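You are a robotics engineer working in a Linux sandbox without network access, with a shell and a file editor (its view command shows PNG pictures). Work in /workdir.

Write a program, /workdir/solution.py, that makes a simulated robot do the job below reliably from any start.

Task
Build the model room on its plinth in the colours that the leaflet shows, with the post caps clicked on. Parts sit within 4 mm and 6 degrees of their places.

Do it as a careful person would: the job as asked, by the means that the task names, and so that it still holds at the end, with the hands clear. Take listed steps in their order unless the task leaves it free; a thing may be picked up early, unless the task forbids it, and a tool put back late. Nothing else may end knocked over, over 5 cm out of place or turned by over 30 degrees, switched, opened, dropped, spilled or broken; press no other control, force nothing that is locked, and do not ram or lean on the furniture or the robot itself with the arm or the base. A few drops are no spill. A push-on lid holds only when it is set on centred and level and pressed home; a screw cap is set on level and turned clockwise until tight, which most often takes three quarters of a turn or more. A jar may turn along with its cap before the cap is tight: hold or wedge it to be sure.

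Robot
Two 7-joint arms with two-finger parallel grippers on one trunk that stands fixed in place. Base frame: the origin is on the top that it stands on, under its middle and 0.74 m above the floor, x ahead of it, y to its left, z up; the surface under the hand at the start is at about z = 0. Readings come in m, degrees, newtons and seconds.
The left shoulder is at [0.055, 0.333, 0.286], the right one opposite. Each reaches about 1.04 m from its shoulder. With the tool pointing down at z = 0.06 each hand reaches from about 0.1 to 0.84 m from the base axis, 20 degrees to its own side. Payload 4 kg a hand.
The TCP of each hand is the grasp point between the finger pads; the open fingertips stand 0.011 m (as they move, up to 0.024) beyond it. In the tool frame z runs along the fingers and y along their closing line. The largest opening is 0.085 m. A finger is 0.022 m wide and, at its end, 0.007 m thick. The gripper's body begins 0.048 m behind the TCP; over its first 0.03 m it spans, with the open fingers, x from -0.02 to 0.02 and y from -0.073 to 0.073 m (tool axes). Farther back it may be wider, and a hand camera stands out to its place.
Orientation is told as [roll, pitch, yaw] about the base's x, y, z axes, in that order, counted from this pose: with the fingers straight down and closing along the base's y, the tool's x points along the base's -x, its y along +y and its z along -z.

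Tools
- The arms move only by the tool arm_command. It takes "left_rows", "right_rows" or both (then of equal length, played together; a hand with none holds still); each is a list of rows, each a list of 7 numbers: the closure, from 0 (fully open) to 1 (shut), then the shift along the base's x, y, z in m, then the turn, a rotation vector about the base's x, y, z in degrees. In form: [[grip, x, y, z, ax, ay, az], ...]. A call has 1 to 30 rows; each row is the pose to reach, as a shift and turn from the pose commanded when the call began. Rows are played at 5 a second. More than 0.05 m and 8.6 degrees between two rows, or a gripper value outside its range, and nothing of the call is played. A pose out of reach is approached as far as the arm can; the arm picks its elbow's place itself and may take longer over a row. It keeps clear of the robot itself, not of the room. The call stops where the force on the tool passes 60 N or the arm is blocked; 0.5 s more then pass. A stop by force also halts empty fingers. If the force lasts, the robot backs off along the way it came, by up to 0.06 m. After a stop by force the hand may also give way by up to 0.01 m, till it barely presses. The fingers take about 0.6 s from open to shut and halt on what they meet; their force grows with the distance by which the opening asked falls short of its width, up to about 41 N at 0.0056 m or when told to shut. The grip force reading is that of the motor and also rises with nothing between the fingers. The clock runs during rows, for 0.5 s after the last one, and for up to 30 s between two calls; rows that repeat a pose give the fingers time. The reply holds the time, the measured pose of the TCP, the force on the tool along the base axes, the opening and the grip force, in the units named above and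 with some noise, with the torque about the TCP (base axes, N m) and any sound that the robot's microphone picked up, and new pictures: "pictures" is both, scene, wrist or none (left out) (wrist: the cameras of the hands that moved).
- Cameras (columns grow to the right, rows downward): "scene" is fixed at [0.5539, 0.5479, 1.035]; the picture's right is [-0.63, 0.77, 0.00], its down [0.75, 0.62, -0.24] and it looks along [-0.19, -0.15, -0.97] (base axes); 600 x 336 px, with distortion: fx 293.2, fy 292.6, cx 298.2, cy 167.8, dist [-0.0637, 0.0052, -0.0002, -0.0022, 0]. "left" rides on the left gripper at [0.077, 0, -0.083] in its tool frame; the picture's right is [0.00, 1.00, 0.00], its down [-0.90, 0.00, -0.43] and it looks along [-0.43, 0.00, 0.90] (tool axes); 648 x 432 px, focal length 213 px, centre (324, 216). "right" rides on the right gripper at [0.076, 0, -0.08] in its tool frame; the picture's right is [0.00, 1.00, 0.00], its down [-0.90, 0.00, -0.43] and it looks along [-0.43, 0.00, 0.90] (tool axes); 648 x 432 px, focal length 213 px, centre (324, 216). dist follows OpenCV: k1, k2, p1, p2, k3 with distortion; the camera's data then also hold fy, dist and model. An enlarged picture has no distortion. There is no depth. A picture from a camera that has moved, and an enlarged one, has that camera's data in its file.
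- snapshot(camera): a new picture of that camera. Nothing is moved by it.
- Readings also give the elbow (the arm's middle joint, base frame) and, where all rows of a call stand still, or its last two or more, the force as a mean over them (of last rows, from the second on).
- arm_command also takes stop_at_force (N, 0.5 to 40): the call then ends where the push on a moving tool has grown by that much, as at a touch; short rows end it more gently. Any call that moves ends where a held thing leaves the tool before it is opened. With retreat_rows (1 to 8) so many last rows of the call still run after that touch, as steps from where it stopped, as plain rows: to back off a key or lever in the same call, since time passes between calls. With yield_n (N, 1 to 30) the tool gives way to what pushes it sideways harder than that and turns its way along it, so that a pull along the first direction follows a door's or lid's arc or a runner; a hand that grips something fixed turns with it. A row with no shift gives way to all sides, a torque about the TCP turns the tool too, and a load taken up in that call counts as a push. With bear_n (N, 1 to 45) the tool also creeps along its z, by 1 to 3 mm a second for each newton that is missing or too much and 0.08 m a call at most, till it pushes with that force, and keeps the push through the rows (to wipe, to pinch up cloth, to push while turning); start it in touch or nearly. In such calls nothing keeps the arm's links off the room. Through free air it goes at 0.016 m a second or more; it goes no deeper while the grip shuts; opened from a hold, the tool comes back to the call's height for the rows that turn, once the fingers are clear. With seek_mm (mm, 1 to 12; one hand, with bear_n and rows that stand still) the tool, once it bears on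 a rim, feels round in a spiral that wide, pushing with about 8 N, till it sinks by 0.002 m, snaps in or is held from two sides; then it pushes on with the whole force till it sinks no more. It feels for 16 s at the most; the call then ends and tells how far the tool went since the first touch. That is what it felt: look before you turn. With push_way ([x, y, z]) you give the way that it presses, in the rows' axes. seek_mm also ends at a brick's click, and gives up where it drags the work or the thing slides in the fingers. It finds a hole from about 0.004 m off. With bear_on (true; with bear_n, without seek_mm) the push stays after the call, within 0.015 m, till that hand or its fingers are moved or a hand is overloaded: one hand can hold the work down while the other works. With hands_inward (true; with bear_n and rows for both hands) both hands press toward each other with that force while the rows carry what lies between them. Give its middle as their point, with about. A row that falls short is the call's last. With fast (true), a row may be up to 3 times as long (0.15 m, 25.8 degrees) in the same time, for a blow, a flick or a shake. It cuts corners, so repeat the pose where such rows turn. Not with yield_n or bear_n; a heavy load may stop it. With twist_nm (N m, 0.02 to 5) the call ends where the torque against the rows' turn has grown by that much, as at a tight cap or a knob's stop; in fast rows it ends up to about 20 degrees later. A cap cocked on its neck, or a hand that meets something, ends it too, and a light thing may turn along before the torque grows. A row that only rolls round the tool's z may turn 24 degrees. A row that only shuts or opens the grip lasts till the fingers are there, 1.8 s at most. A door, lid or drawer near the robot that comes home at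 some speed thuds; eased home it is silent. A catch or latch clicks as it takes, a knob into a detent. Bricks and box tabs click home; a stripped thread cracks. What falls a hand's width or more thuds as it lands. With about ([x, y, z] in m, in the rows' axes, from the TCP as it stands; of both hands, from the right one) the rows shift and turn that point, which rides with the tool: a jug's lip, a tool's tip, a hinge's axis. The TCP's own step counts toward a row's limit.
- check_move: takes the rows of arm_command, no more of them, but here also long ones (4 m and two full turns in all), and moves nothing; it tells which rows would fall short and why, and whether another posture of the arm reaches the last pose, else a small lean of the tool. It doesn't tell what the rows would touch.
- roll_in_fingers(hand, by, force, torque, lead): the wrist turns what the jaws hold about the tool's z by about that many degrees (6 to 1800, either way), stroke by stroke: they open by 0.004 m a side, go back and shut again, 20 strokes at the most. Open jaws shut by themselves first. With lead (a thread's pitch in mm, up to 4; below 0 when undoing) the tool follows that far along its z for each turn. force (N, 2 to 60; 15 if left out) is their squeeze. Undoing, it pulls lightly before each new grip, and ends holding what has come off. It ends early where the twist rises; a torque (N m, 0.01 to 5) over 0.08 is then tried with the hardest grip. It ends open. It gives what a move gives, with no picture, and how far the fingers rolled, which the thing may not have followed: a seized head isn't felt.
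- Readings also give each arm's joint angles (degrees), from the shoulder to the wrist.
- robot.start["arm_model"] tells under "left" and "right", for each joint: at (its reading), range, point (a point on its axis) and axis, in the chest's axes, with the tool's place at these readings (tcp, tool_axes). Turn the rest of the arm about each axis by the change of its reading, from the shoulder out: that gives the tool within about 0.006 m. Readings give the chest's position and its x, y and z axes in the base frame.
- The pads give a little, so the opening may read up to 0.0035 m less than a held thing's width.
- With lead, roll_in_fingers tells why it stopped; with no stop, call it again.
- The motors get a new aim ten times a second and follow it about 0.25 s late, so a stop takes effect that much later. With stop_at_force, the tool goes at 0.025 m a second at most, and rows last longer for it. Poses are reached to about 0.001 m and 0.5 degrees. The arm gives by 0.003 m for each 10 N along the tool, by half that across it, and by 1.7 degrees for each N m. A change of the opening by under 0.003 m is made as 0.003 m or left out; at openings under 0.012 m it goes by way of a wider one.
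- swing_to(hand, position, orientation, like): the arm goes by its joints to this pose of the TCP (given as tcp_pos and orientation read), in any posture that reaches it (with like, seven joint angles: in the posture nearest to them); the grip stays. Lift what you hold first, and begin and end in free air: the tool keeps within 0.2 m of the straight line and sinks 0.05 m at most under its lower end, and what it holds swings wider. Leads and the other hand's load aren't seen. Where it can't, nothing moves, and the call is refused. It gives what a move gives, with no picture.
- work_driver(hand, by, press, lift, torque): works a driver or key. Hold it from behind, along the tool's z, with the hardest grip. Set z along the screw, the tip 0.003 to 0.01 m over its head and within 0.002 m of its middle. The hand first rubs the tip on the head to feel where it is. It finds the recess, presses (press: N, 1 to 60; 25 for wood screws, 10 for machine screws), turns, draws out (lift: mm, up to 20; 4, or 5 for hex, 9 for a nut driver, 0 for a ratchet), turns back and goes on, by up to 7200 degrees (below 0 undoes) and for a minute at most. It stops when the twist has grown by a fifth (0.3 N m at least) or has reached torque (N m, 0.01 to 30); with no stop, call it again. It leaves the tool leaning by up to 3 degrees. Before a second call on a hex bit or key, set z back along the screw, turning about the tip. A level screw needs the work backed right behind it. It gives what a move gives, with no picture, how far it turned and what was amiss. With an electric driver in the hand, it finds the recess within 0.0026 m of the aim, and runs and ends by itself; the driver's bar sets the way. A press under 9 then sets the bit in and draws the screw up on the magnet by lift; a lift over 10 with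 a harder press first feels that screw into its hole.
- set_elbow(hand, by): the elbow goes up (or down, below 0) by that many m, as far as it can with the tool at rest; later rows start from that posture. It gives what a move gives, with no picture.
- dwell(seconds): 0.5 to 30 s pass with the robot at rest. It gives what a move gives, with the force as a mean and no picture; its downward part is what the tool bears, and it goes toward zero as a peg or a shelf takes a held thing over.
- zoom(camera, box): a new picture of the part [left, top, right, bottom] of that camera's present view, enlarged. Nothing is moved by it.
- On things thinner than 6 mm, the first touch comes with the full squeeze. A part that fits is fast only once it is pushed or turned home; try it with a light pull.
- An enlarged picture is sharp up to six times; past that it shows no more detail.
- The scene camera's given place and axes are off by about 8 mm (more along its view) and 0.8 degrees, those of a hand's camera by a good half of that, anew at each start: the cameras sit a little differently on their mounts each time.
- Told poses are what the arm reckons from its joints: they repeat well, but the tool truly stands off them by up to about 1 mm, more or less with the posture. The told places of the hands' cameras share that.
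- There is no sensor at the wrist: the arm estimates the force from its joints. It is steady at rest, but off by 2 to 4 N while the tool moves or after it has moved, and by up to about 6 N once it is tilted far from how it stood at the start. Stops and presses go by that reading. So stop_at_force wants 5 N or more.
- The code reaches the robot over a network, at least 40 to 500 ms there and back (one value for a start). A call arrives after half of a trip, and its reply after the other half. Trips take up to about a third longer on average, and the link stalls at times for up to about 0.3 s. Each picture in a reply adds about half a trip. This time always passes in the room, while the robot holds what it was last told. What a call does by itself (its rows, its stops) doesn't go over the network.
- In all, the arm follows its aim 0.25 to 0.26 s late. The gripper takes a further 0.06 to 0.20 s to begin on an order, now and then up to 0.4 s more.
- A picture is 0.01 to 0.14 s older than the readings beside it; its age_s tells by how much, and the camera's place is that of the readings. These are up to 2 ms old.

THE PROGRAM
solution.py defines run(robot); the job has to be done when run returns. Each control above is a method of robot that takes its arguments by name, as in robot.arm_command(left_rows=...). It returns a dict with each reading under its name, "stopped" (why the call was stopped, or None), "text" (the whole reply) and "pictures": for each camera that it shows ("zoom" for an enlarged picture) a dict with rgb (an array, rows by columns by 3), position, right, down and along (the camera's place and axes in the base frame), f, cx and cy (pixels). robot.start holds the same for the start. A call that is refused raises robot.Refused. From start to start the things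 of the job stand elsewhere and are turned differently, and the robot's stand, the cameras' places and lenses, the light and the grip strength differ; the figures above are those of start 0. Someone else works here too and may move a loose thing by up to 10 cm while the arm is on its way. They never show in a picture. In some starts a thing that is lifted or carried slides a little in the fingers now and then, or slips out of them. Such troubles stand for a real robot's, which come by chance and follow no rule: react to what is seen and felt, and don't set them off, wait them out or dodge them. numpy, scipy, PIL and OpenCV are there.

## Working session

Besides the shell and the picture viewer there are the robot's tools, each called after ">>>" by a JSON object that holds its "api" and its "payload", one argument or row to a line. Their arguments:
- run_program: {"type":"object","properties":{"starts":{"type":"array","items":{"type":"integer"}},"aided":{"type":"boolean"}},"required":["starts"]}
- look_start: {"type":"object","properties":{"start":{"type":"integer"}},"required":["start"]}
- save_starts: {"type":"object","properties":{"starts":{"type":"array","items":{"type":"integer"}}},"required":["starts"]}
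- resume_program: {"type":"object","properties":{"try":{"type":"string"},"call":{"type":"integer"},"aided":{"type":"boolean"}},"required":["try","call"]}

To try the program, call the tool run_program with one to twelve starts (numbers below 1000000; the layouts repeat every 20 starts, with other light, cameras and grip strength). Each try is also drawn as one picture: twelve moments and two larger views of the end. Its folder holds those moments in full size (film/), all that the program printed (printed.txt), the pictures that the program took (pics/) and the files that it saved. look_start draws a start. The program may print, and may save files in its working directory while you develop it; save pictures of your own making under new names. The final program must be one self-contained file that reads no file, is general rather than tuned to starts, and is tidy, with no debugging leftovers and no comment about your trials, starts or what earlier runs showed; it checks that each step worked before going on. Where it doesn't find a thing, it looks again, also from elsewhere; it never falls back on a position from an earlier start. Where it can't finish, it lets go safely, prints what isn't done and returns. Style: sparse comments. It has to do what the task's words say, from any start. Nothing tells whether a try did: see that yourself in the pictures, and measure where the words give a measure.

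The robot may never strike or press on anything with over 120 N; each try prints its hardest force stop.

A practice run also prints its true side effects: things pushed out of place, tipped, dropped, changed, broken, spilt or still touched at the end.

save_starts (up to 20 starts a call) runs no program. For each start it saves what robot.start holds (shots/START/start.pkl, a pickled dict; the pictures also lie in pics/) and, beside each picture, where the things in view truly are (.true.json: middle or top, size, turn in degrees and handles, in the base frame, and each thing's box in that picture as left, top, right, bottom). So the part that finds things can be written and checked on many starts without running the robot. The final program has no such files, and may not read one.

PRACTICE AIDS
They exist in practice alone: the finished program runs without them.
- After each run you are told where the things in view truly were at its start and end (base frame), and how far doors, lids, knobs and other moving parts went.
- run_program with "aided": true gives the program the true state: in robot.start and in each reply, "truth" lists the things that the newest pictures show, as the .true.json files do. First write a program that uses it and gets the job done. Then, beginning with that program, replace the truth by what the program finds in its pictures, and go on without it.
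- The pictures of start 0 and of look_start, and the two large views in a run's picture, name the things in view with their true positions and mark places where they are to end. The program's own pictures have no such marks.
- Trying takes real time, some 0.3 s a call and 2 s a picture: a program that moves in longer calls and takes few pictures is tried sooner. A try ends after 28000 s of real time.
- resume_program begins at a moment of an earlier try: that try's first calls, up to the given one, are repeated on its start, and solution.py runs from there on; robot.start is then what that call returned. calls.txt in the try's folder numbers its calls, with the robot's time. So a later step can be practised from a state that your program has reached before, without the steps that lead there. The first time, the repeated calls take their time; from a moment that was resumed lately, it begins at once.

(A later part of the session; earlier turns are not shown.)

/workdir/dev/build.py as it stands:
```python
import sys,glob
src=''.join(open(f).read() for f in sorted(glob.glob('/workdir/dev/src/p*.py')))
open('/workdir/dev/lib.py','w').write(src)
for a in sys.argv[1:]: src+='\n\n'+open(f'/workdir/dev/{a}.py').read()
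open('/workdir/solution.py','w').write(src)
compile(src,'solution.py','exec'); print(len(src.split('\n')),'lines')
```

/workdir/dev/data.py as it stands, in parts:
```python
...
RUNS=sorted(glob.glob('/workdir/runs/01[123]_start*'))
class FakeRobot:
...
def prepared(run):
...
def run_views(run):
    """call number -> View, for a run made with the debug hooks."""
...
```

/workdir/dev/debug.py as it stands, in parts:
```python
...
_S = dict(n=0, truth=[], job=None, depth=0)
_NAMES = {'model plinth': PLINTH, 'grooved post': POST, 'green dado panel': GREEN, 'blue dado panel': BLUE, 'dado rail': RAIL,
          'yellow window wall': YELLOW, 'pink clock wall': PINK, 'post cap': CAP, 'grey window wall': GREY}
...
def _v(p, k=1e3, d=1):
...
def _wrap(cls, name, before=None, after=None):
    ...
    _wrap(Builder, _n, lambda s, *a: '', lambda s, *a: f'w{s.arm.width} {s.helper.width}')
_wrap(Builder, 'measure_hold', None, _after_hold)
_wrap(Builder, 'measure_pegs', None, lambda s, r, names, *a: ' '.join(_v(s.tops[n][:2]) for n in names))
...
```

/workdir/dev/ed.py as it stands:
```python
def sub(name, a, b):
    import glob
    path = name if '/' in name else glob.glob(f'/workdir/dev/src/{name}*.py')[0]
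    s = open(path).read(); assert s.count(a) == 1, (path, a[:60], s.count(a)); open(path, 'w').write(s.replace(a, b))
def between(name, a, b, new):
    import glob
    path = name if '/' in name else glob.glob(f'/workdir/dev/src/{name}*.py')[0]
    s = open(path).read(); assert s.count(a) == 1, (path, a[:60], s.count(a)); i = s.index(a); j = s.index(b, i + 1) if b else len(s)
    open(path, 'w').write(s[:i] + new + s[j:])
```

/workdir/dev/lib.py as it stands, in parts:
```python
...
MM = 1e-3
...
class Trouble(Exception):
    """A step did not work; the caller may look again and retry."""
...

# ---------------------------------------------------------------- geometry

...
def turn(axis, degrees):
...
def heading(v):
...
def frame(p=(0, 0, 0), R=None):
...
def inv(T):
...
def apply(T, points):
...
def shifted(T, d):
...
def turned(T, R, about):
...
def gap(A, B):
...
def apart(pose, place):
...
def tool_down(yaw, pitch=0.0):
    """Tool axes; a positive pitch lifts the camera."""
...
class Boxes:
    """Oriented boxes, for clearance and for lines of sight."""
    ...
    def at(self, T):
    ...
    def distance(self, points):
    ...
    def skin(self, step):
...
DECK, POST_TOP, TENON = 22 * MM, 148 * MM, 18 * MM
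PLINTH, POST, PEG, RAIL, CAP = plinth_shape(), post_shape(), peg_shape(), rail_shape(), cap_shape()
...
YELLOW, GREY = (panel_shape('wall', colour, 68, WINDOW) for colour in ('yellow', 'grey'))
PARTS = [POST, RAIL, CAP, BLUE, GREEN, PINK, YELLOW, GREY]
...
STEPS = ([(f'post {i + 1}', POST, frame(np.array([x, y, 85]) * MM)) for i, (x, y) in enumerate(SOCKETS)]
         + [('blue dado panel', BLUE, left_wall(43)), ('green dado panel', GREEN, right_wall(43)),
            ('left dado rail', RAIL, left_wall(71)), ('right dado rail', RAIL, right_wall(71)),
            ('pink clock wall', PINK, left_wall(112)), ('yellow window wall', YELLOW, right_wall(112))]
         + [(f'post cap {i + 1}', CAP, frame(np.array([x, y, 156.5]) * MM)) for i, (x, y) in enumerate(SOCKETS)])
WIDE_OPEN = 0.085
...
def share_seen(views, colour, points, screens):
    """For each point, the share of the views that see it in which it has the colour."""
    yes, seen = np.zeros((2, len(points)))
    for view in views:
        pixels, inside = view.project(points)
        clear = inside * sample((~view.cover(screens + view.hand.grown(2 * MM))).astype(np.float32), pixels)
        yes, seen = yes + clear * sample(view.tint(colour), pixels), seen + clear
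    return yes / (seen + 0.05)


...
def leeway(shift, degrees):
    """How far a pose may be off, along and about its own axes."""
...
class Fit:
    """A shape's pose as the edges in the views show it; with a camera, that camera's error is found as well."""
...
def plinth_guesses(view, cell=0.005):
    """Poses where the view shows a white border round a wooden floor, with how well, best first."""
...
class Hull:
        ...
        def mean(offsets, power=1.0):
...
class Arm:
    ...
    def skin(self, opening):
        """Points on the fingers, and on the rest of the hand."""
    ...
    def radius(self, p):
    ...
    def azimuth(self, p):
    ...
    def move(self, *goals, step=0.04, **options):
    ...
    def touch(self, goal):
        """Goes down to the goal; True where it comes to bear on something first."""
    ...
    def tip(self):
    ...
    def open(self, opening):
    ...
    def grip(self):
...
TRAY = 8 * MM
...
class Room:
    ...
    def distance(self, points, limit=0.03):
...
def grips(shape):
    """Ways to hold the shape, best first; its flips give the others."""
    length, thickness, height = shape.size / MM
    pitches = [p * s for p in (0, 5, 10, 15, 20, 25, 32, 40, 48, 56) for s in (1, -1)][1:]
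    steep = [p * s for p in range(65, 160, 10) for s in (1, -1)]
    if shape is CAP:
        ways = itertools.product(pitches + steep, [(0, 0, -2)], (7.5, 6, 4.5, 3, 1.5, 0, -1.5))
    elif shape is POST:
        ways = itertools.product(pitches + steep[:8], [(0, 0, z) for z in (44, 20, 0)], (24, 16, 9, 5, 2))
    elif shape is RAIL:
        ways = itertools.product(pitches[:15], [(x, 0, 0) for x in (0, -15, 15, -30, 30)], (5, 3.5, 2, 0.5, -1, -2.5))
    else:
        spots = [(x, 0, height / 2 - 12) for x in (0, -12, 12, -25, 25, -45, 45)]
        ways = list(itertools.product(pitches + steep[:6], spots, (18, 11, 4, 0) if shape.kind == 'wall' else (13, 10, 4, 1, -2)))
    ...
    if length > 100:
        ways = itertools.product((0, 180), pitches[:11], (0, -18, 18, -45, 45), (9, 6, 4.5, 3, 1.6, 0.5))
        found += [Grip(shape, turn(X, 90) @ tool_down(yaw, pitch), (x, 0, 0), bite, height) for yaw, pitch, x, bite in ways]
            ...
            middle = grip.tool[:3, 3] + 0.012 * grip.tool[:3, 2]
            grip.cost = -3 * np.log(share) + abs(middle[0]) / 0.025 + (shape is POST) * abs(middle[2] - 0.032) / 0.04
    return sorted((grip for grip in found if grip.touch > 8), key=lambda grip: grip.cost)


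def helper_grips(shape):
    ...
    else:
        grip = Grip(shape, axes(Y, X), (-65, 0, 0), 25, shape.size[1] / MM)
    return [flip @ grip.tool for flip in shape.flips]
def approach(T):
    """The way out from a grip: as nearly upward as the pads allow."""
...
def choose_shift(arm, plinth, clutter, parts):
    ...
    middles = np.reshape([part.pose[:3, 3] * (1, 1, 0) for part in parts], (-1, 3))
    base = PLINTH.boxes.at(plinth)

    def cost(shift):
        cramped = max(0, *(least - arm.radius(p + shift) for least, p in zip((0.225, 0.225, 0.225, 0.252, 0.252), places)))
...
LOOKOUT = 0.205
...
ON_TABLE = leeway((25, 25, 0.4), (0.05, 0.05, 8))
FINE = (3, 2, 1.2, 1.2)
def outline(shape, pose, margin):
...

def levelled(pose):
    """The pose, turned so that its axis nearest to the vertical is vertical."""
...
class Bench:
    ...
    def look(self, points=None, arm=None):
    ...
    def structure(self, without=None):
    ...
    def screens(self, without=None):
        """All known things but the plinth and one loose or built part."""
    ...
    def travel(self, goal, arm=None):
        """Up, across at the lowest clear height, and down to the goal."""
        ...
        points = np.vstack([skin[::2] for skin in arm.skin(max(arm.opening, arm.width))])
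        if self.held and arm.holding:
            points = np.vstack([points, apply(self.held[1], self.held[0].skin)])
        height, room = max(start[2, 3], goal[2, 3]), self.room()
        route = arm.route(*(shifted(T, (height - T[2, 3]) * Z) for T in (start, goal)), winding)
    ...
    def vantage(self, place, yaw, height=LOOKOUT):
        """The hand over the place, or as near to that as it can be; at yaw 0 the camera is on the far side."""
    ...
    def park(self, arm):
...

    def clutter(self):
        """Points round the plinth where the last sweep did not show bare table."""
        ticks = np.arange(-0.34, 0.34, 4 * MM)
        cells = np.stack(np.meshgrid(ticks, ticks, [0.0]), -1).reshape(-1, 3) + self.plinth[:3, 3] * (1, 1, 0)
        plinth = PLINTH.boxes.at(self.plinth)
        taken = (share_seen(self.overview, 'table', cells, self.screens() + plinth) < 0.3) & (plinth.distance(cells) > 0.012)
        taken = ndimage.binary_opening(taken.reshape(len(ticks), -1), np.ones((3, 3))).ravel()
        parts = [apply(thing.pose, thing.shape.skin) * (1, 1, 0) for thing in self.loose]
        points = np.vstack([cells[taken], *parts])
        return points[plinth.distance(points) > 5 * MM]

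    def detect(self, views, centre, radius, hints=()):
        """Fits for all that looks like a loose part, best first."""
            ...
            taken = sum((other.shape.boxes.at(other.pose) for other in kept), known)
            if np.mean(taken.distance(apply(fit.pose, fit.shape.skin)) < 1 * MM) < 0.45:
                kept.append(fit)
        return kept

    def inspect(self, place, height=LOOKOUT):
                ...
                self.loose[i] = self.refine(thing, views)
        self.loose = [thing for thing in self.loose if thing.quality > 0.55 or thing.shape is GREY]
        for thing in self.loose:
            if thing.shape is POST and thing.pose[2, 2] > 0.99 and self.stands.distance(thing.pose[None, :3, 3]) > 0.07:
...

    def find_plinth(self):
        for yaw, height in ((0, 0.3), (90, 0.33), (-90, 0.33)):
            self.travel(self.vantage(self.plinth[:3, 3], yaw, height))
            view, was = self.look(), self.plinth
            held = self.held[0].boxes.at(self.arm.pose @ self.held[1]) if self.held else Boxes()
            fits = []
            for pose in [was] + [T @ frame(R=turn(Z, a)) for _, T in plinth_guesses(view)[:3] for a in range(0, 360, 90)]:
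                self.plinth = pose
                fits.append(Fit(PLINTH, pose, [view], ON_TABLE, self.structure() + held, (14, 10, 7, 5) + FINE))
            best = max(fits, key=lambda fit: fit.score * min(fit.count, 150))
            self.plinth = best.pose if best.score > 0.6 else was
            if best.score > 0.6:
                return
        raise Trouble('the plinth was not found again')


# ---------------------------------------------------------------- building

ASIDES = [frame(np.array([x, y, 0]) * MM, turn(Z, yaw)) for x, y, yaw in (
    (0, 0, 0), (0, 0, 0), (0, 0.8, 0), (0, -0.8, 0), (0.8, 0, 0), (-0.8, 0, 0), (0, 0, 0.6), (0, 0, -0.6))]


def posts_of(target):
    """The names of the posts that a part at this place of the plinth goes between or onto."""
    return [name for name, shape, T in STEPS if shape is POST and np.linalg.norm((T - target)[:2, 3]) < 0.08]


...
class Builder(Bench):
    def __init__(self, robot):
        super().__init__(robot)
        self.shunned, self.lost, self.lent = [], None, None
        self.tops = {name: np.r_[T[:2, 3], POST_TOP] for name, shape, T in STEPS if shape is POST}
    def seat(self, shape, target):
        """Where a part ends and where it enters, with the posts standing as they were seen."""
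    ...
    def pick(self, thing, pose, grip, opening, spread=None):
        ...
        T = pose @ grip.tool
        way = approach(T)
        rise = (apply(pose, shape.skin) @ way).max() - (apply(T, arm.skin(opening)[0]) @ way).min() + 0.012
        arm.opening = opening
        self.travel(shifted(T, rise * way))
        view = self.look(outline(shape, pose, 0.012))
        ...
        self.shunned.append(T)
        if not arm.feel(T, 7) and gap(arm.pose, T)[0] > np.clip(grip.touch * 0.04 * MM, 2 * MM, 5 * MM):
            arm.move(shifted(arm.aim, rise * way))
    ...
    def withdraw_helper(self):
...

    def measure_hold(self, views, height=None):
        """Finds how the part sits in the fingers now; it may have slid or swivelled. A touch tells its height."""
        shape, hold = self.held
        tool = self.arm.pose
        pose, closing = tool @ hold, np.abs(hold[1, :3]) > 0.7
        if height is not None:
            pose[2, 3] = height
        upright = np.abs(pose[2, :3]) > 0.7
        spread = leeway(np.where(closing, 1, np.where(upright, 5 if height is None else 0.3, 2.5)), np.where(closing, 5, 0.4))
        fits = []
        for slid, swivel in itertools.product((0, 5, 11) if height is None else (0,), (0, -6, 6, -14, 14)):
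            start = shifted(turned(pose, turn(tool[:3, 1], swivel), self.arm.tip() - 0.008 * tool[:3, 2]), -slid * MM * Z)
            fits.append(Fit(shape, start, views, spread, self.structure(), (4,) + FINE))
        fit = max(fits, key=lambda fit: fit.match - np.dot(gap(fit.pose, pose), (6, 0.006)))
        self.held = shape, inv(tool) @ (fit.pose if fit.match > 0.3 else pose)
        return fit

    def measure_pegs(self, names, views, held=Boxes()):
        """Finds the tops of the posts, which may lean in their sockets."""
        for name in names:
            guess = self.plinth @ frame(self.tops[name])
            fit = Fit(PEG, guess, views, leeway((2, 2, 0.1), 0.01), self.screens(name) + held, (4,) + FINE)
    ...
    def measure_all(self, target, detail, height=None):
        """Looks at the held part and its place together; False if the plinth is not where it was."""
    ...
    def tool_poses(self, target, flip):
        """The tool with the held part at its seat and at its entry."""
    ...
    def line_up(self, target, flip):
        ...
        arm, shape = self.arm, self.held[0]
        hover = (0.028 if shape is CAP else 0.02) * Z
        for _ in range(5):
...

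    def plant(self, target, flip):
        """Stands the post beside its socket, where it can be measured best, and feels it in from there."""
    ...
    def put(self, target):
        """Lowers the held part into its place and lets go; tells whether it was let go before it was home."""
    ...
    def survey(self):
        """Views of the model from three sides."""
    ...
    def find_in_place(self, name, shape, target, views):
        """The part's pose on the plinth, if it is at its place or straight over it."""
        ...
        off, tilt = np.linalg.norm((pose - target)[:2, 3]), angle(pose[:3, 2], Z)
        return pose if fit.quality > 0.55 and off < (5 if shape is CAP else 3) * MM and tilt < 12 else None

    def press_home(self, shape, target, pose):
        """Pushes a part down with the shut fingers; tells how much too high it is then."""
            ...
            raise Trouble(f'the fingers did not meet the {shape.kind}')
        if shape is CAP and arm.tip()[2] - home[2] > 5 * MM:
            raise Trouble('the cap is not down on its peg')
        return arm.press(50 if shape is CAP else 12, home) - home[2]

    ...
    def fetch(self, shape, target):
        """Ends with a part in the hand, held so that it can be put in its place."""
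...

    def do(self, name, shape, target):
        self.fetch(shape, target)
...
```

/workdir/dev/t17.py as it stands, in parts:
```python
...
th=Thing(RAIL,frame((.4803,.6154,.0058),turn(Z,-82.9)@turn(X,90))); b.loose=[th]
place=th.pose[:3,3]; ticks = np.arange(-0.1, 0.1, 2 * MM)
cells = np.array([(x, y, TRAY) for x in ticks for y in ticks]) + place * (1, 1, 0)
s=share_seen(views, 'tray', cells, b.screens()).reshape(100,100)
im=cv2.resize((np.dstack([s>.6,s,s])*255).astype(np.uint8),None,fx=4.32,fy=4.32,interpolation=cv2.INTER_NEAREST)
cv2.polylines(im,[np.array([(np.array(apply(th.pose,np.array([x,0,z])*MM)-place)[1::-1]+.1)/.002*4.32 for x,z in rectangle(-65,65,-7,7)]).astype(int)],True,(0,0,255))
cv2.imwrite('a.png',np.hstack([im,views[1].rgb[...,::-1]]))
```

View /workdir/dev/a.png

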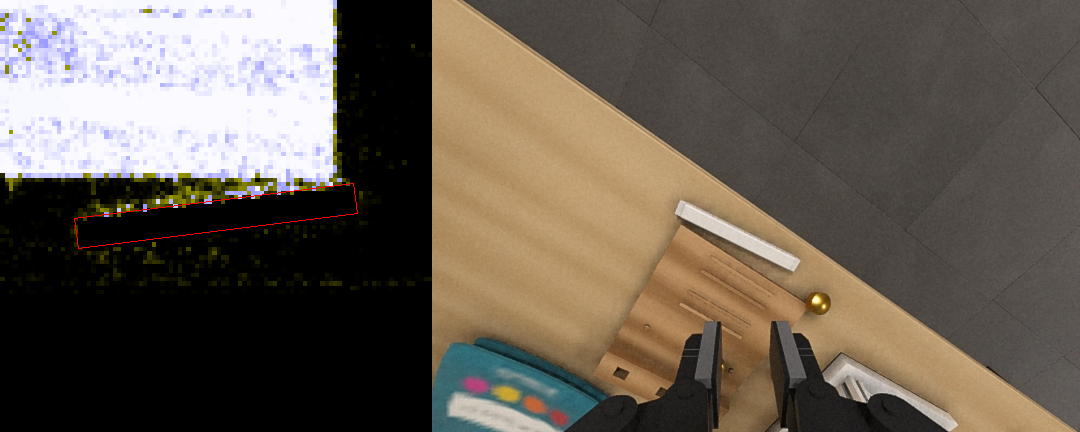

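```bash
cd /workdir/dev && python3 - <<'E'
from ed import *
sub('p5',"(9, 6, 4.5, 3, 1.6, 0.5))","(9, 6, 4.5, 3, 1.6, 0.5, -1.5, -3.3))")
sub('p5',"""            grip.cost = -3 * np.log(share) + abs(middle[0]) / 0.025 + (shape is POST) * abs(middle[2] - 0.032) / 0.04
""","""            lever = abs(middle[0]) / {'wall': 0.004, 'dado': 0.008}.get(shape.kind, 0.025)
            grip.cost = -3 * np.log(share) + lever + (shape is POST) * abs(middle[2] - 0.032) / 0.04
""")
sub('p5',"(-65, 0, 0), 25, shape","(-65, 0, 0), 36, shape")
sub('p6',"""        ticks = np.arange(-0.1, 0.1, 2 * MM)
        cells = np.array([(x, y, TRAY) for x in ticks for y in ticks]) + place * (1, 1, 0)
        self.trays = cells[share_seen(views, 'tray', cells, self.screens()) > 0.6, :2]
        return views
""","""        cells = level_grid(place, 0.1, 2 * MM, TRAY)
        tray = ndimage.uniform_filter(share_seen(views, 'tray', cells, self.screens()), 3) > 0.6
        self.trays = cells[ndimage.binary_opening(tray, np.ones((4, 4)))][:, :2]
""")
sub('p3',"yes, seen = np.zeros((2, len(points)))","yes, seen = 0, 0")
between('p6',"    def clutter(self):","    def detect(self",'''    def clutter(self):
        """Points round the plinth where the last sweep did not show bare table, or where a part lies."""
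        cells, plinth = level_grid(self.plinth[:3, 3], 0.52, 4 * MM, 0), PLINTH.boxes.at(self.plinth)
        taken = share_seen(self.overview, 'table', cells, self.screens() + plinth) < 0.3
        cells = cells[ndimage.binary_opening(taken, np.ones((3, 3)))]
        parts = [apply(thing.pose, thing.shape.skin) * (1, 1, 0) for thing in self.loose]
        points = np.vstack([cells[plinth.distance(cells) > 0.012], *parts])
        return points[plinth.distance(points) > 5 * MM]

''')
sub('p6',"""def levelled(pose):""",'''def level_grid(middle, reach, step, height):
    ticks = np.arange(-reach, reach, step)
    return np.stack(np.meshgrid(ticks + middle[0], ticks + middle[1], [height]), -1)[:, :, 0]


def levelled(pose):''')
sub('p5',"""    base = PLINTH.boxes.at(plinth)
""","""    base = PLINTH.boxes.at(plinth)
    clutter = clutter[base.distance(clutter) < 0.21]
""")
sub('p6',"""            if np.mean(taken.distance(apply(fit.pose, fit.shape.skin)) < 1 * MM) < 0.45:
                kept.append(fit)
""","""            overlap = np.mean(taken.distance(apply(fit.pose, fit.shape.skin)) < 1 * MM)
            if overlap < 0.45 and (fit.shape is not CAP or taken.distance(fit.pose[None, :3, 3]) > 3 * MM):
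                kept.append(fit)
""")
sub('p6',"""        self.loose = [thing for thing in self.loose if thing.quality > 0.55 or thing.shape is GREY]
""","""        self.loose = [thing for thing in self.loose if thing.quality > (0.7 if thing.shape is CAP else 0.55) or thing.shape is GREY]
""")
sub('p6',"""        if self.held and arm.holding:
            points = np.vstack([points, apply(self.held[1], self.held[0].skin)])
""","""        if self.held and arm is self.arm:
            part = apply(self.held[1], self.held[0].skin)
            points = np.vstack([points, part, part - 0.015 * goal[2, :3]])
""")
between('p6',"    def find_plinth(self):",None,'''    def find_plinth(self):
        """Looks for a plinth that has moved, with what stands on it."""
        was = self.plinth
        near = sorted(itertools.product((0, -0.025, 0.025), (0, -0.025, 0.025), (0, -16, 16, -32, 32)), key=np.linalg.norm)
        for yaw, height in ((0, 0.3), (90, 0.33), (-90, 0.33)):
            self.travel(self.vantage(was[:3, 3], yaw, height))
            view = self.look()
            held = self.held[0].boxes.at(self.arm.pose @ self.held[1]) if self.held else Boxes()
            seeds = [was] + [T @ frame(R=turn(Z, a)) for _, T in plinth_guesses(view)[:5] for a in range(0, 360, 90)]
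            for x, y, degrees in near:
                for seed in (T for T in seeds if gap(T, was)[0] < 0.25):
                    guess = shifted(seed, (x, y, 0)) @ frame(R=turn(Z, degrees))
                    for reach in ((14, 10, 7, 5, 3), (5,) + FINE):
                        fit = Fit(PLINTH, guess, [view], ON_TABLE, self.structure().at(guess @ inv(was)) + held, reach)
                        guess = fit.pose
                    if fit.score > 0.7 and fit.count > 100 and self.corner_fits(fit.pose, [view], held):
                        self.plinth = fit.pose
                        return
        raise Trouble('the plinth was not found again')

    def corner_fits(self, pose, views, held):
        """Whether the plinth shows its wide borders where this pose has them, not a quarter turn on."""
        poses = [pose @ frame(R=turn(Z, a)) for a in range(0, 360, 90)]
        scores = [Fit(PLINTH, T, views, ON_TABLE, self.structure().at(T @ inv(self.plinth)) + held, FINE).score for T in poses]
        return np.argmax(scores) == 0
''')

sub('p7',"""        way = approach(T)
        rise = (apply(pose, shape.skin) @ way).max() - (apply(T, arm.skin(opening)[0]) @ way).min() + 0.012
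""","""        way = approach(T)
        overlap = (apply(pose, shape.skin) @ way).max() - (apply(T, arm.skin(opening)[0]) @ way).min()
        rise = overlap + 0.012
""")
sub('p7',"np.clip(grip.touch * 0.04 * MM, 2 * MM, 5 * MM)","np.clip(overlap - 4 * MM, 2 * MM, 8 * MM)")
between('p7',"    def measure_hold(self","    def measure_pegs",'''    def measure_hold(self, views, height=None):
        """Finds how the part sits in the fingers now; it may have slid or swivelled. A touch tells its height."""
        shape, hold = self.held
        tool = self.arm.pose
        pose, closing = tool @ hold, np.abs(hold[1, :3]) > 0.7
        if height is not None:
            pose[2, 3] = height
        upright = np.abs(pose[2, :3]) > 0.7
        spread = leeway(np.where(closing, 1, np.where(upright, 5 if height is None else 0.3, 2.5)), np.where(closing, 5, 0.4))
        fits = []
        for slides, swivels in (((0, 5, 11), (0, -6, 6, -14, 14)), ((0, 8, 16), (0, -10, 10, -22, 22, -32, 32, -44, 44))):
            for slid, swivel in itertools.product(slides if height is None else (0,), swivels):
                start = shifted(turned(pose, turn(tool[:3, 1], swivel), self.arm.tip() - 0.008 * tool[:3, 2]), -slid * MM * Z)
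                fits.append(Fit(shape, start, views, spread, self.structure() + self.other_hand, (4,) + FINE))
            fit = max(fits, key=lambda fit: fit.match - np.dot(gap(fit.pose, pose), (6, 0.004)))
            if fit.match > (0.88 if shape.kind in ('dado', 'wall') else 0.55):
                self.held = shape, inv(tool) @ fit.pose
                return fit
        raise Askew(f'the {shape.kind} has shifted too far in the fingers')

''')
sub('p1','''# ---------------------------------------------------------------- geometry''','''class Askew(Trouble):
    """The part is held in a way that is of no use."""


# ---------------------------------------------------------------- geometry''')
between('p7',"        hover = (0.028 if","    def plant(",'''        for look in range(6):
            hover = ((0.028 if shape is CAP else 0.02) + 0.025 * (look == 0 and shape.size[0] > 0.1)) * Z
            self.travel(shifted(self.tool_poses(target, flip)[1], hover))
            seen = [outline(shape, T, 0.014) for T in (arm.pose @ self.held[1], self.seat(shape, target)[1])]
            if not self.measure_all(target, np.vstack(seen)):
                self.find_plinth()
                continue
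            goal = shifted(self.tool_poses(target, flip)[1], hover)
            if hover[2] < 0.03 and apart(goal, arm.pose[:3, 3]) < 3 * MM and gap(goal, arm.pose)[1] < 2.5:
                return
        raise Trouble(f'the {shape.kind} could not be lined up')

''')
between('p7',"    def do(self",None,'''    def settle(self, name, shape, target, early):
        """Checks a part that was let go, and pushes it home where it needs that."""
        views = self.survey()
        pose = self.find_in_place(name, shape, target, views)
        if pose is None:
            self.released = None
            raise Trouble(f'the {shape.kind} is not in its place')
        if shape is CAP or (shape is not POST and (early or pose[2, 3] - target[2, 3] > 1.5 * MM)):
            proud = self.press_home(shape, target, pose)
            if shape is CAP and proud < 2.5 * MM and not self.link.clicks:
                self.press_home(shape, target, target)
            if proud > 2.5 * MM and not (shape is CAP and self.link.clicks):
                self.released = None
                raise Trouble(f'the {shape.kind} does not go home')
        self.built[name] = shape, target
        if shape is not CAP:
            self.measure_pegs([post for post in self.tops if post in self.built], views)

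    def do(self, name, shape, target):
        if self.released is None:
            self.fetch(shape, target)
            self.link.clicks = 0
            self.released = self.put(target)
            self.lost = apply(self.plinth, target[:3, 3])
        self.settle(name, shape, target, self.released)
        self.released = self.lost = None

    def put_aside(self, arm):
        """Lays what the hand holds on a bare patch of table."""
        spots = level_grid(self.plinth[:3, 3], 0.46, 0.02, 0).reshape(-1, 3)
        spots = np.array([p for p in spots if 0.27 < self.arm.radius(p) < 0.62 and 0.27 < arm.radius(p) < 0.7])
        space = np.minimum(cKDTree(self.clutter()).query(spots)[0], PLINTH.boxes.at(self.plinth).distance(spots))
        spot = spots[np.argmax(np.minimum(space, 0.13) - 0.05 * np.linalg.norm(spots - arm.aim[:3, 3], axis=1))]
        T = frame(spot + 0.03 * Z, tool_down(arm.azimuth(spot) + 180))
        self.travel(shifted(T, 0.29 * Z), arm)
        arm.reach(shifted(T, 0.14 * Z))
        arm.touch(T)
        arm.open(WIDE_OPEN)
        self.held, self.lent, self.lost, self.other_hand = None, None, spot, Boxes()
        arm.reach(shifted(T, 0.2 * Z))

    def recover(self, afresh):
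        """After a trouble: notes where a dropped part may be and lifts the hands clear; afresh, it empties them too."""
        arm, helper = self.arm, self.helper
        if self.held and not arm.holding:
            self.lost, self.held = arm.pose[:3, 3], None
        if self.lent and not helper.holding and not self.held:
            self.lost = helper.pose[:3, 3]
        if self.held or not helper.holding:
            self.withdraw_helper()
        if not self.held:
            arm.open(arm.width + 9 * MM)
        arm.move(shifted(arm.aim, np.clip(LOOKOUT - arm.aim[2, 3], 0.03 * (arm.aim[2, 3] < 0.36), 1) * Z), step=0.02)
        if afresh and helper.holding:
            self.park(arm)
            self.put_aside(helper)
            self.park(helper)
        elif afresh and self.held:
            self.put_aside(arm)

    def persist(self, name, step, attempts):
        """Tries a step until it works; False if it never does."""
        trouble = None
        for attempt in range(attempts):
            try:
                if trouble:
                    self.recover(isinstance(trouble, Askew) or attempt % 3 == 0)
                step()
                return True
            except Trouble as fresh:
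                trouble = fresh
                print(f'{name}: {trouble}')
        return False

    def check(self):
        """Looks the model over, rights caps that lean, and forgets what is not in its place."""
        for last in (False, False, True):
            views = self.survey()
            poses = {name: self.find_in_place(name, *part, views) for name, part in self.built.items()}
            leaning = [name for name, pose in poses.items()
                       if pose is not None and self.built[name][0] is CAP and gap(pose, self.built[name][1])[0] > 3 * MM]
            if last or not leaning:
                self.built = {name: part for name, part in self.built.items() if poses[name] is not None}
                return
            for name in leaning:
                self.press_home(*self.built[name], poses[name])

    def leave(self):
        if self.held or self.helper.holding:
            self.recover(True)
        for arm in (self.helper, self.arm):
            self.park(arm)


def run(robot):
    job = Builder(robot)
    if job.persist('looking round', job.set_up, 3):
        job.persist('plinth', job.pull_plinth, 2)
        for step in STEPS:
            if not job.persist(step[0], functools.partial(job.do, *step), 9):
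                break
        job.persist('last check', job.check, 2)
    job.persist('hands', job.leave, 3)
    missing = [name for name, _, _ in STEPS if name not in job.built]
    print('Not done: ' + ', '.join(missing) if missing else 'The model room is built.')
''')
sub('p7',"self.shunned, self.lost, self.lent = [], None, None","self.shunned, self.lost, self.lent, self.released = [], None, None, None")
sub('p7',"""        if shape is CAP and arm.tip()[2] - home[2] > 5 * MM:
            raise Trouble('the cap is not down on its peg')
""","""        if shape is CAP and arm.tip()[2] - home[2] > 5 * MM:
            return arm.tip()[2] - home[2]
""")
sub('p7',"""        return pose if fit.quality > 0.55 and off < (5 if shape is CAP else 3) * MM and tilt < 12 else None
""","""        if fit.quality > 0.55 and off < (6 if shape is CAP else 3) * MM and tilt < 12:
            return pose
        if shape is POST:
            peg = Fit(PEG, self.plinth @ frame(self.tops[name]), views, leeway((2, 2, 1), 0.01), screens, (4,) + FINE)
            if peg.score > 0.7 and peg.count > 30 and abs(peg.pose[2, 3] - POST_TOP) < 2 * MM:
                return target
        return None
""")
sub('/workdir/dev/debug.py',"_wrap(Builder, 'measure_hold'","""_wrap(Builder, 'put_aside', lambda s, a: a.side, lambda s, r, a: _v(s.lost))
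_wrap(Builder, 'check', lambda s: '===========')
_plan = Builder.plan_grip
def _logged_plan(self, thing, afterwards):
    r = _plan(self, thing, afterwards)
    P = lambda t: (PARTS.index(t.shape), t.pose)
    _pk.dump(dict(thing=P(thing), loose=[P(t) for t in self.loose if t is not thing], trays=self.trays, stands=vars(self.stands), other=vars(self.other_hand), plinth=self.plinth,
                  built=list(self.built), tops=self.tops, shunned=self.shunned, side=self.arm.side), open(f"plan{_S['n']}.pkl", 'wb')) if not r or r[0] > 8 else 0
    return r
Builder.plan_grip = _logged_plan
_wrap(Builder, 'measure_hold'""")
E
python3 build.py; cat > t18.py <<'E'
from data import *
V=run_views('019_start16')
d=prepared([r for r in RUNS if r.endswith('start216')][0]); r=FakeRobot(); r.start=d['start']; b=Builder(r)
for n in (33,420,422,425):
    m=V[n].m; b.plinth=m['plinth']; b.built={k:(s,T) for k,s,T in STEPS if k in m['built']}
    b.travel=lambda *a:0; b.look=lambda *a:V[n]; t0=time.time()
    try: b.find_plinth(); print(n,b.plinth[:2,3],heading(b.plinth[:3,0]),time.time()-t0)
    except Trouble as e: print(n,e,time.time()-t0)
E
python3 t18.py; python3 t15.py 216 218
```

```text
1932 lines
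33 [0.33815169 0.33703911] -178.28933846927129 1.4713685512542725
420 [0.38730981 0.31105491] -150.31381261121328 1.6933345794677734
422 [0.38733305 0.31071292] -150.2030190421232 3.9119911193847656
425 [0.3875478  0.31079851] -150.22425336334962 1.5865395069122314
216 [ 51. -28.] p0.0p0 p0.8p5 p0.0p0 d2.7p0 d7.2p0 r0.4p0 rTURN[0.1 ease25,25,22 camz-1 back0.6]1.0p0(3s) w1.1p0 w1.2p0 cTURN[16.4 tilt61 pitch54]25.5p36(4s) c0.5p0 c1.8p8
218 [154. -34.] p0.1p0 p0.2p0 p0.0p0 d2.7p0 d7.7p0 r0.8p0 r1.2p0 w1.2p0 w1.6p0 c2.0p5 c1.4p4 c0.3p0
```

```bash
cd /workdir/dev && python3 - <<'E'
from ed import *
sub('/workdir/dev/debug.py',"_wrap(Builder, 'check', lambda s: '===========')","""def _score(s, r):
    ts = _S['truth']; pl = [t for t in ts if t['name'] == 'model plinth']
    if not pl: return ''
    P = frame(np.array(pl[0]['centre']) - (0, 0, .011), turn(Z, pl[0]['yaw'])); out = []
    for name, sh, T in STEPS:
        p = apply(P, T[:3, 3]) - (sh is POST) * .005 * Z
        c = [t for t in ts if _NAMES.get(t['name']) is sh]
        t = min(c, key=lambda t: np.linalg.norm(t['centre'] - p)) if c else None
        out.append(f"{np.linalg.norm(t['centre'] - p) * 1e3:.1f}/{t['tilt']}" if t else '?')
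    return f"SCORE t={s.link.now['time']:.0f} " + ' '.join(out)
_wrap(Builder, 'check', lambda s: '===========', _score)""")
E
cat > sm.sh <<'E'
#!/bin/bash
# sm.sh RUNPREFIX : troubles and scores
for d in /workdir/runs/$1*; do echo "## $(basename $d) calls $(wc -l < $d/calls.txt) insp $(grep -c 'inspect ->' $d/log.txt) sweeps $(grep -c 'sweep ->' $d/log.txt) minhold $(grep -o 'measure_hold -> [a-z]*/[a-z]* q[0-9.]*' $d/log.txt | awk '{k=substr($3,1,4); q=substr($4,2); if(!(k in m)||q<m[k])m[k]=q} END{for(k in m)printf "%s%s ",k,m[k]}')"
grep -h "!!\|SCORE\|-> False\|NONE\|Error\|put_aside ->\|set_down ->\|hand_over ->\|\] *drag" $d/log.txt | cut -c1-${2:-150}; done
E
chmod +x sm.sh; python3 build.py debug
```

```text
2059 lines
```

>>> {"api": "run_program", "payload": {
  "starts": [16,18,1,10],
  "aided": true
}}

```text
start 16: the program ran to its end; ended at 87 s after 39 calls; force stops 0; side effects: none; picture: runs/020_start16/film.png
truly, at the start (base frame, m): model plinth middle [0.29, 0.358, 0.011], turned -177.0 degrees; grooved post middle [0.28, 0.536, 0.085], turned 90.0 degrees; grooved post middle [0.28, 0.59, 0.085], turned 90.0 degrees; grooved post middle [0.28, 0.644, 0.085], turned 90.0 degrees; green dado panel middle [0.396, 0.062, 0.029], turned 86.0 degrees; blue dado panel middle [0.44, 0.059, 0.029], turned 86.0 degrees; dado rail middle [0.395, 0.59, 0.015], turned 90.0 degrees; dado rail middle [0.48, 0.616, 0.006], turned 97.0 degrees; yellow window wall middle [0.265, 0.07, 0.042], turned 86.0 degrees; pink clock wall middle [0.353, 0.065, 0.042], turned 86.0 degrees; post cap middle [0.366, 0.479, 0.01], turned 9.0 degrees; post cap middle [0.338, 0.556, 0.017], turned 94.0 degrees; post cap middle [0.47, 0.506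, 0.013], turned 4.0 degrees; post rack middle [0.355, 0.59, 0.014], turned 90.0 degrees; grey window wall middle [0.309, 0.068, 0.042], turned 86.0 degrees; wall panel rack middle [0.353, 0.065, 0.01], turned 86.0 degrees
truly, at the end (base frame, m): model plinth middle [0.338, 0.338, 0.011], turned -178.0 degrees; grooved post middle [0.28, 0.536, 0.085], turned 90.0 degrees; grooved post middle [0.28, 0.59, 0.085], turned 90.0 degrees; grooved post middle [0.28, 0.644, 0.085], turned 90.0 degrees; green dado panel middle [0.396, 0.062, 0.029], turned 86.0 degrees; blue dado panel middle [0.44, 0.059, 0.029], turned 86.0 degrees; dado rail middle [0.395, 0.59, 0.015], turned 90.0 degrees; dado rail middle [0.48, 0.616, 0.006], turned 97.0 degrees; yellow window wall middle [0.265, 0.07, 0.042], turned 86.0 degrees; pink clock wall middle [0.353, 0.065, 0.042], turned 86.0 degrees; post cap middle [0.366, 0.479, 0.01], turned 9.0 degrees; post cap middle [0.338, 0.556, 0.017], turned 94.0 degrees; post cap middle [0.47, 0.506, 0.013], turned 4.0 degrees; post rack middle [0.355, 0.59, 0.014], turned 90.0 degrees; folded teal t-shirt middle [0.12, 0.725, 0.031], turned 91.0 degrees; folded teal t-shirt middle [0.11, 0.721, 0.01], turned 89.0 degrees
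failed

start 18: the program ran to its end; ended at 81 s after 34 calls; force stops 0; side effects: none; picture: runs/020_start18/film.png
truly, at the start (base frame, m): model plinth middle [0.231, 0.378, 0.011], turned 96.0 degrees; grooved post middle [0.28, 0.536, 0.085], turned 90.0 degrees; grooved post middle [0.28, 0.59, 0.085], turned 90.0 degrees; grooved post middle [0.28, 0.644, 0.085], turned 90.0 degrees; green dado panel middle [0.38, 0.076, 0.029], turned 64.0 degrees; blue dado panel middle [0.419, 0.057, 0.029], turned 64.0 degrees; dado rail middle [0.439, 0.496, 0.007], turned 3.0 degrees; dado rail middle [0.426, 0.675, 0.014], turned -148.0 degrees; yellow window wall middle [0.261, 0.134, 0.042], turned 64.0 degrees; pink clock wall middle [0.34, 0.095, 0.042], turned 64.0 degrees; post cap middle [0.236, 0.517, 0.009], turned -178.0 degrees; post cap middle [0.473, 0.536, 0.012], turned -2.0 degrees; post cap middle [0.34, 0.515, 0.017], turned -138.0 degrees; grey window wall middle [0.301, 0.115, 0.042], turned 64.0 degrees; wall panel rack middle [0.34, 0.095, 0.01], turned 64.0 degrees; post rack middle [0.355, 0.59, 0.014], turned 90.0 degrees
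truly, at the end (base frame, m): model plinth middle [0.231, 0.378, 0.011], turned 96.0 degrees; grooved post middle [0.28, 0.536, 0.085], turned 90.0 degrees; grooved post middle [0.28, 0.59, 0.085], turned 90.0 degrees; grooved post middle [0.28, 0.644, 0.085], turned 90.0 degrees; green dado panel middle [0.38, 0.076, 0.029], turned 64.0 degrees; blue dado panel middle [0.419, 0.057, 0.029], turned 64.0 degrees; dado rail middle [0.439, 0.496, 0.007], turned 3.0 degrees; dado rail middle [0.426, 0.675, 0.014], turned -148.0 degrees; yellow window wall middle [0.261, 0.134, 0.042], turned 64.0 degrees; pink clock wall middle [0.34, 0.095, 0.042], turned 64.0 degrees; post cap middle [0.236, 0.517, 0.009], turned -178.0 degrees; post cap middle [0.473, 0.536, 0.012], turned -2.0 degrees; post cap middle [0.34, 0.515, 0.017], turned -138.0 degrees; post rack middle [0.355, 0.59, 0.014], turned 90.0 degrees; folded teal t-shirt middle [0.12, 0.725, 0.031], turned 91.0 degrees; folded teal t-shirt middle [0.11, 0.721, 0.01], turned 89.0 degrees
plinth: the plinth is out of reach
plinth: the plinth is out of reach
failed

start 1: the program ran to its end; ended at 94 s after 40 calls; force stops 0; side effects: none; picture: runs/020_start1/film.png
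truly, at the start (base frame, m): model plinth middle [0.246, 0.408, 0.011], turned -180.0 degrees; grooved post middle [0.17, 0.214, 0.085], turned -90.0 degrees; grooved post middle [0.17, 0.16, 0.085], turned -90.0 degrees; grooved post middle [0.17, 0.106, 0.085], turned -90.0 degrees; green dado panel middle [0.031, 0.638, 0.029], turned -86.0 degrees; blue dado panel middle [-0.013, 0.635, 0.029], turned -86.0 degrees; dado rail middle [0.055, 0.16, 0.015], turned -90.0 degrees; dado rail middle [0.01, 0.16, 0.015], turned -90.0 degrees; yellow window wall middle [0.162, 0.647, 0.042], turned -86.0 degrees; pink clock wall middle [0.074, 0.641, 0.042], turned -86.0 degrees; post cap middle [0.11, 0.216, 0.017], turned -90.0 degrees; teal t-shirt middle [0.383, 0.6, 0.032], its own corners (two of the hem, then the upper outer ends) [[0.304, 0.595, 0.001], [0.376, 0.604, 0.001], [0.432, 0.501, 0.001], [0.328, 0.676, 0.001]], the middle of its top edge [0.467, 0.577, 0.005], 20% lying open; folded teal t-shirt middle [0.33, 0.025, 0.031], turned -89.0 degrees; folded teal t-shirt middle [0.34, 0.029, 0.01], turned -91.0 degrees; leaflet middle [0.647, 0.355, 0.133], turned -92.0 degrees; roller sleeve middle [0.325, -0.175, 0.051], turned -90.0 degrees
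truly, at the end (base frame, m): model plinth middle [0.355, 0.378, 0.011], turned 178.0 degrees; grooved post middle [0.17, 0.214, 0.085], turned -90.0 degrees; grooved post middle [0.17, 0.16, 0.085], turned -90.0 degrees; grooved post middle [0.17, 0.106, 0.085], turned -90.0 degrees; green dado panel middle [0.031, 0.638, 0.029], turned -86.0 degrees; blue dado panel middle [-0.013, 0.635, 0.029], turned -86.0 degrees; dado rail middle [0.055, 0.16, 0.015], turned -90.0 degrees; dado rail middle [0.01, 0.16, 0.015], turned -90.0 degrees; yellow window wall middle [0.162, 0.647, 0.042], turned -86.0 degrees; pink clock wall middle [0.074, 0.641, 0.042], turned -86.0 degrees; post cap middle [0.11, 0.216, 0.017], turned -90.0 degrees; post cap middle [0.126, 0.15, 0.017], turned -70.0 degrees; post cap middle [0.096, 0.072, 0.013], turned 15.0 degrees; post rack middle [0.095, 0.16, 0.014], turned -90.0 degrees; roller frame middle [0.362, -0.39, 0.093], turned 0.0 degrees; roller sleeve middle [0.325, -0.175, 0.051], turned -90.0 degrees
failed

start 10: the program ran to its end; ended at 76 s after 31 calls; force stops 0; side effects: none; picture: runs/020_start10/film.png
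truly, at the start (base frame, m): model plinth middle [0.394, -0.337, 0.011], turned -18.0 degrees; grooved post middle [0.38, -0.164, 0.085], turned 90.0 degrees; grooved post middle [0.38, -0.11, 0.085], turned 90.0 degrees; grooved post middle [0.38, -0.056, 0.085], turned 90.0 degrees; green dado panel middle [0.514, -0.578, 0.029], turned 101.0 degrees; blue dado panel middle [0.557, -0.57, 0.029], turned 101.0 degrees; dado rail middle [0.495, -0.11, 0.015], turned 90.0 degrees; dado rail middle [0.54, -0.11, 0.015], turned 90.0 degrees; yellow window wall middle [0.385, -0.602, 0.042], turned 101.0 degrees; pink clock wall middle [0.471, -0.586, 0.042], turned 101.0 degrees; post cap middle [0.422, -0.169, 0.017], turned 162.0 degrees; post cap middle [0.455, -0.113, 0.017], turned -31.0 degrees; post cap middle [0.425, -0.054, 0.017], turned -50.0 degrees; grey window wall middle [0.428, -0.594, 0.042], turned 101.0 degrees; wall panel rack middle [0.471, -0.586, 0.01], turned 101.0 degrees; post rack middle [0.455, -0.11, 0.014], turned 90.0 degrees
truly, at the end (base frame, m): model plinth middle [0.394, -0.337, 0.011], turned -18.0 degrees; grooved post middle [0.38, -0.164, 0.085], turned 90.0 degrees; grooved post middle [0.38, -0.11, 0.085], turned 90.0 degrees; grooved post middle [0.38, -0.056, 0.085], turned 90.0 degrees; green dado panel middle [0.514, -0.578, 0.029], turned 101.0 degrees; blue dado panel middle [0.557, -0.57, 0.029], turned 101.0 degrees; dado rail middle [0.495, -0.11, 0.015], turned 90.0 degrees; dado rail middle [0.54, -0.11, 0.015], turned 90.0 degrees; yellow window wall middle [0.385, -0.602, 0.042], turned 101.0 degrees; pink clock wall middle [0.471, -0.586, 0.042], turned 101.0 degrees; post cap middle [0.422, -0.169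, 0.017], turned 162.0 degrees; post cap middle [0.455, -0.113, 0.017], turned -31.0 degrees; post cap middle [0.425, -0.054, 0.017], turned -50.0 degrees; post rack middle [0.455, -0.11, 0.014], turned 90.0 degrees; folded teal t-shirt middle [0.22, 0.025, 0.031], turned 91.0 degrees; folded teal t-shirt middle [0.21, 0.021, 0.01], turned 89.0 degrees
failed
```

```bash
cd /workdir && dev/sm.sh 020
```

```text
## 020_start1 calls 40 insp 0 sweeps 1 minhold 
[26] drag (318.3,385.5,46.0) pitch0 by(108.8,-34.0,0.0)
TypeError: 'NoneType' object is not iterable
## 020_start10 calls 31 insp 0 sweeps 1 minhold 
TypeError: 'NoneType' object is not iterable
## 020_start16 calls 39 insp 0 sweeps 1 minhold 
[26] drag (357.8,326.1,46.1) pitch0 by(52.5,-24.6,0.0)
TypeError: 'NoneType' object is not iterable
## 020_start18 calls 34 insp 0 sweeps 1 minhold 
TypeError: 'NoneType' object is not iterable
```

```bash
cd /workdir && tail -12 runs/020_start10/log.txt | cut -c1-160; tail -30 runs/020_start18/log.txt | head -8 | cut -c1-200
```

```text
    ~~~~~~~~~~~~^^^^^^^^^^^^^^^^^^^^^^^^^^^^^^^^^^^^^
  File "solution.py", line 1982, in new
    if after: _say(name, '->', after(self, r, *a, **k))
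                               ~~~~~^^^^^^^^^^^^^^^^^^
  File "solution.py", line 1998, in _after_inspect
    _draw('insp', views, [(t.shape, t.pose) for t in self.loose])
    ~~~~~^^^^^^^^^^^^^^^^^^^^^^^^^^^^^^^^^^^^^^^^^^^^^^^^^^^^^^^^
  File "solution.py", line 1990, in _draw
    for v in views:
             ^^^^^
TypeError: 'NoneType' object is not iterable

  File "solution.py", line 1926, in run
    if not job.persist(step[0], functools.partial(job.do, *step), 9):
           ~~~~~~~~~~~^^^^^^^^^^^^^^^^^^^^^^^^^^^^^^^^^^^^^^^^^^^^^^
  File "solution.py", line 1894, in persist
    step()
    ~~~~^^
  File "solution.py", line 1976, in new
    r = old(self, *a, **k)
```

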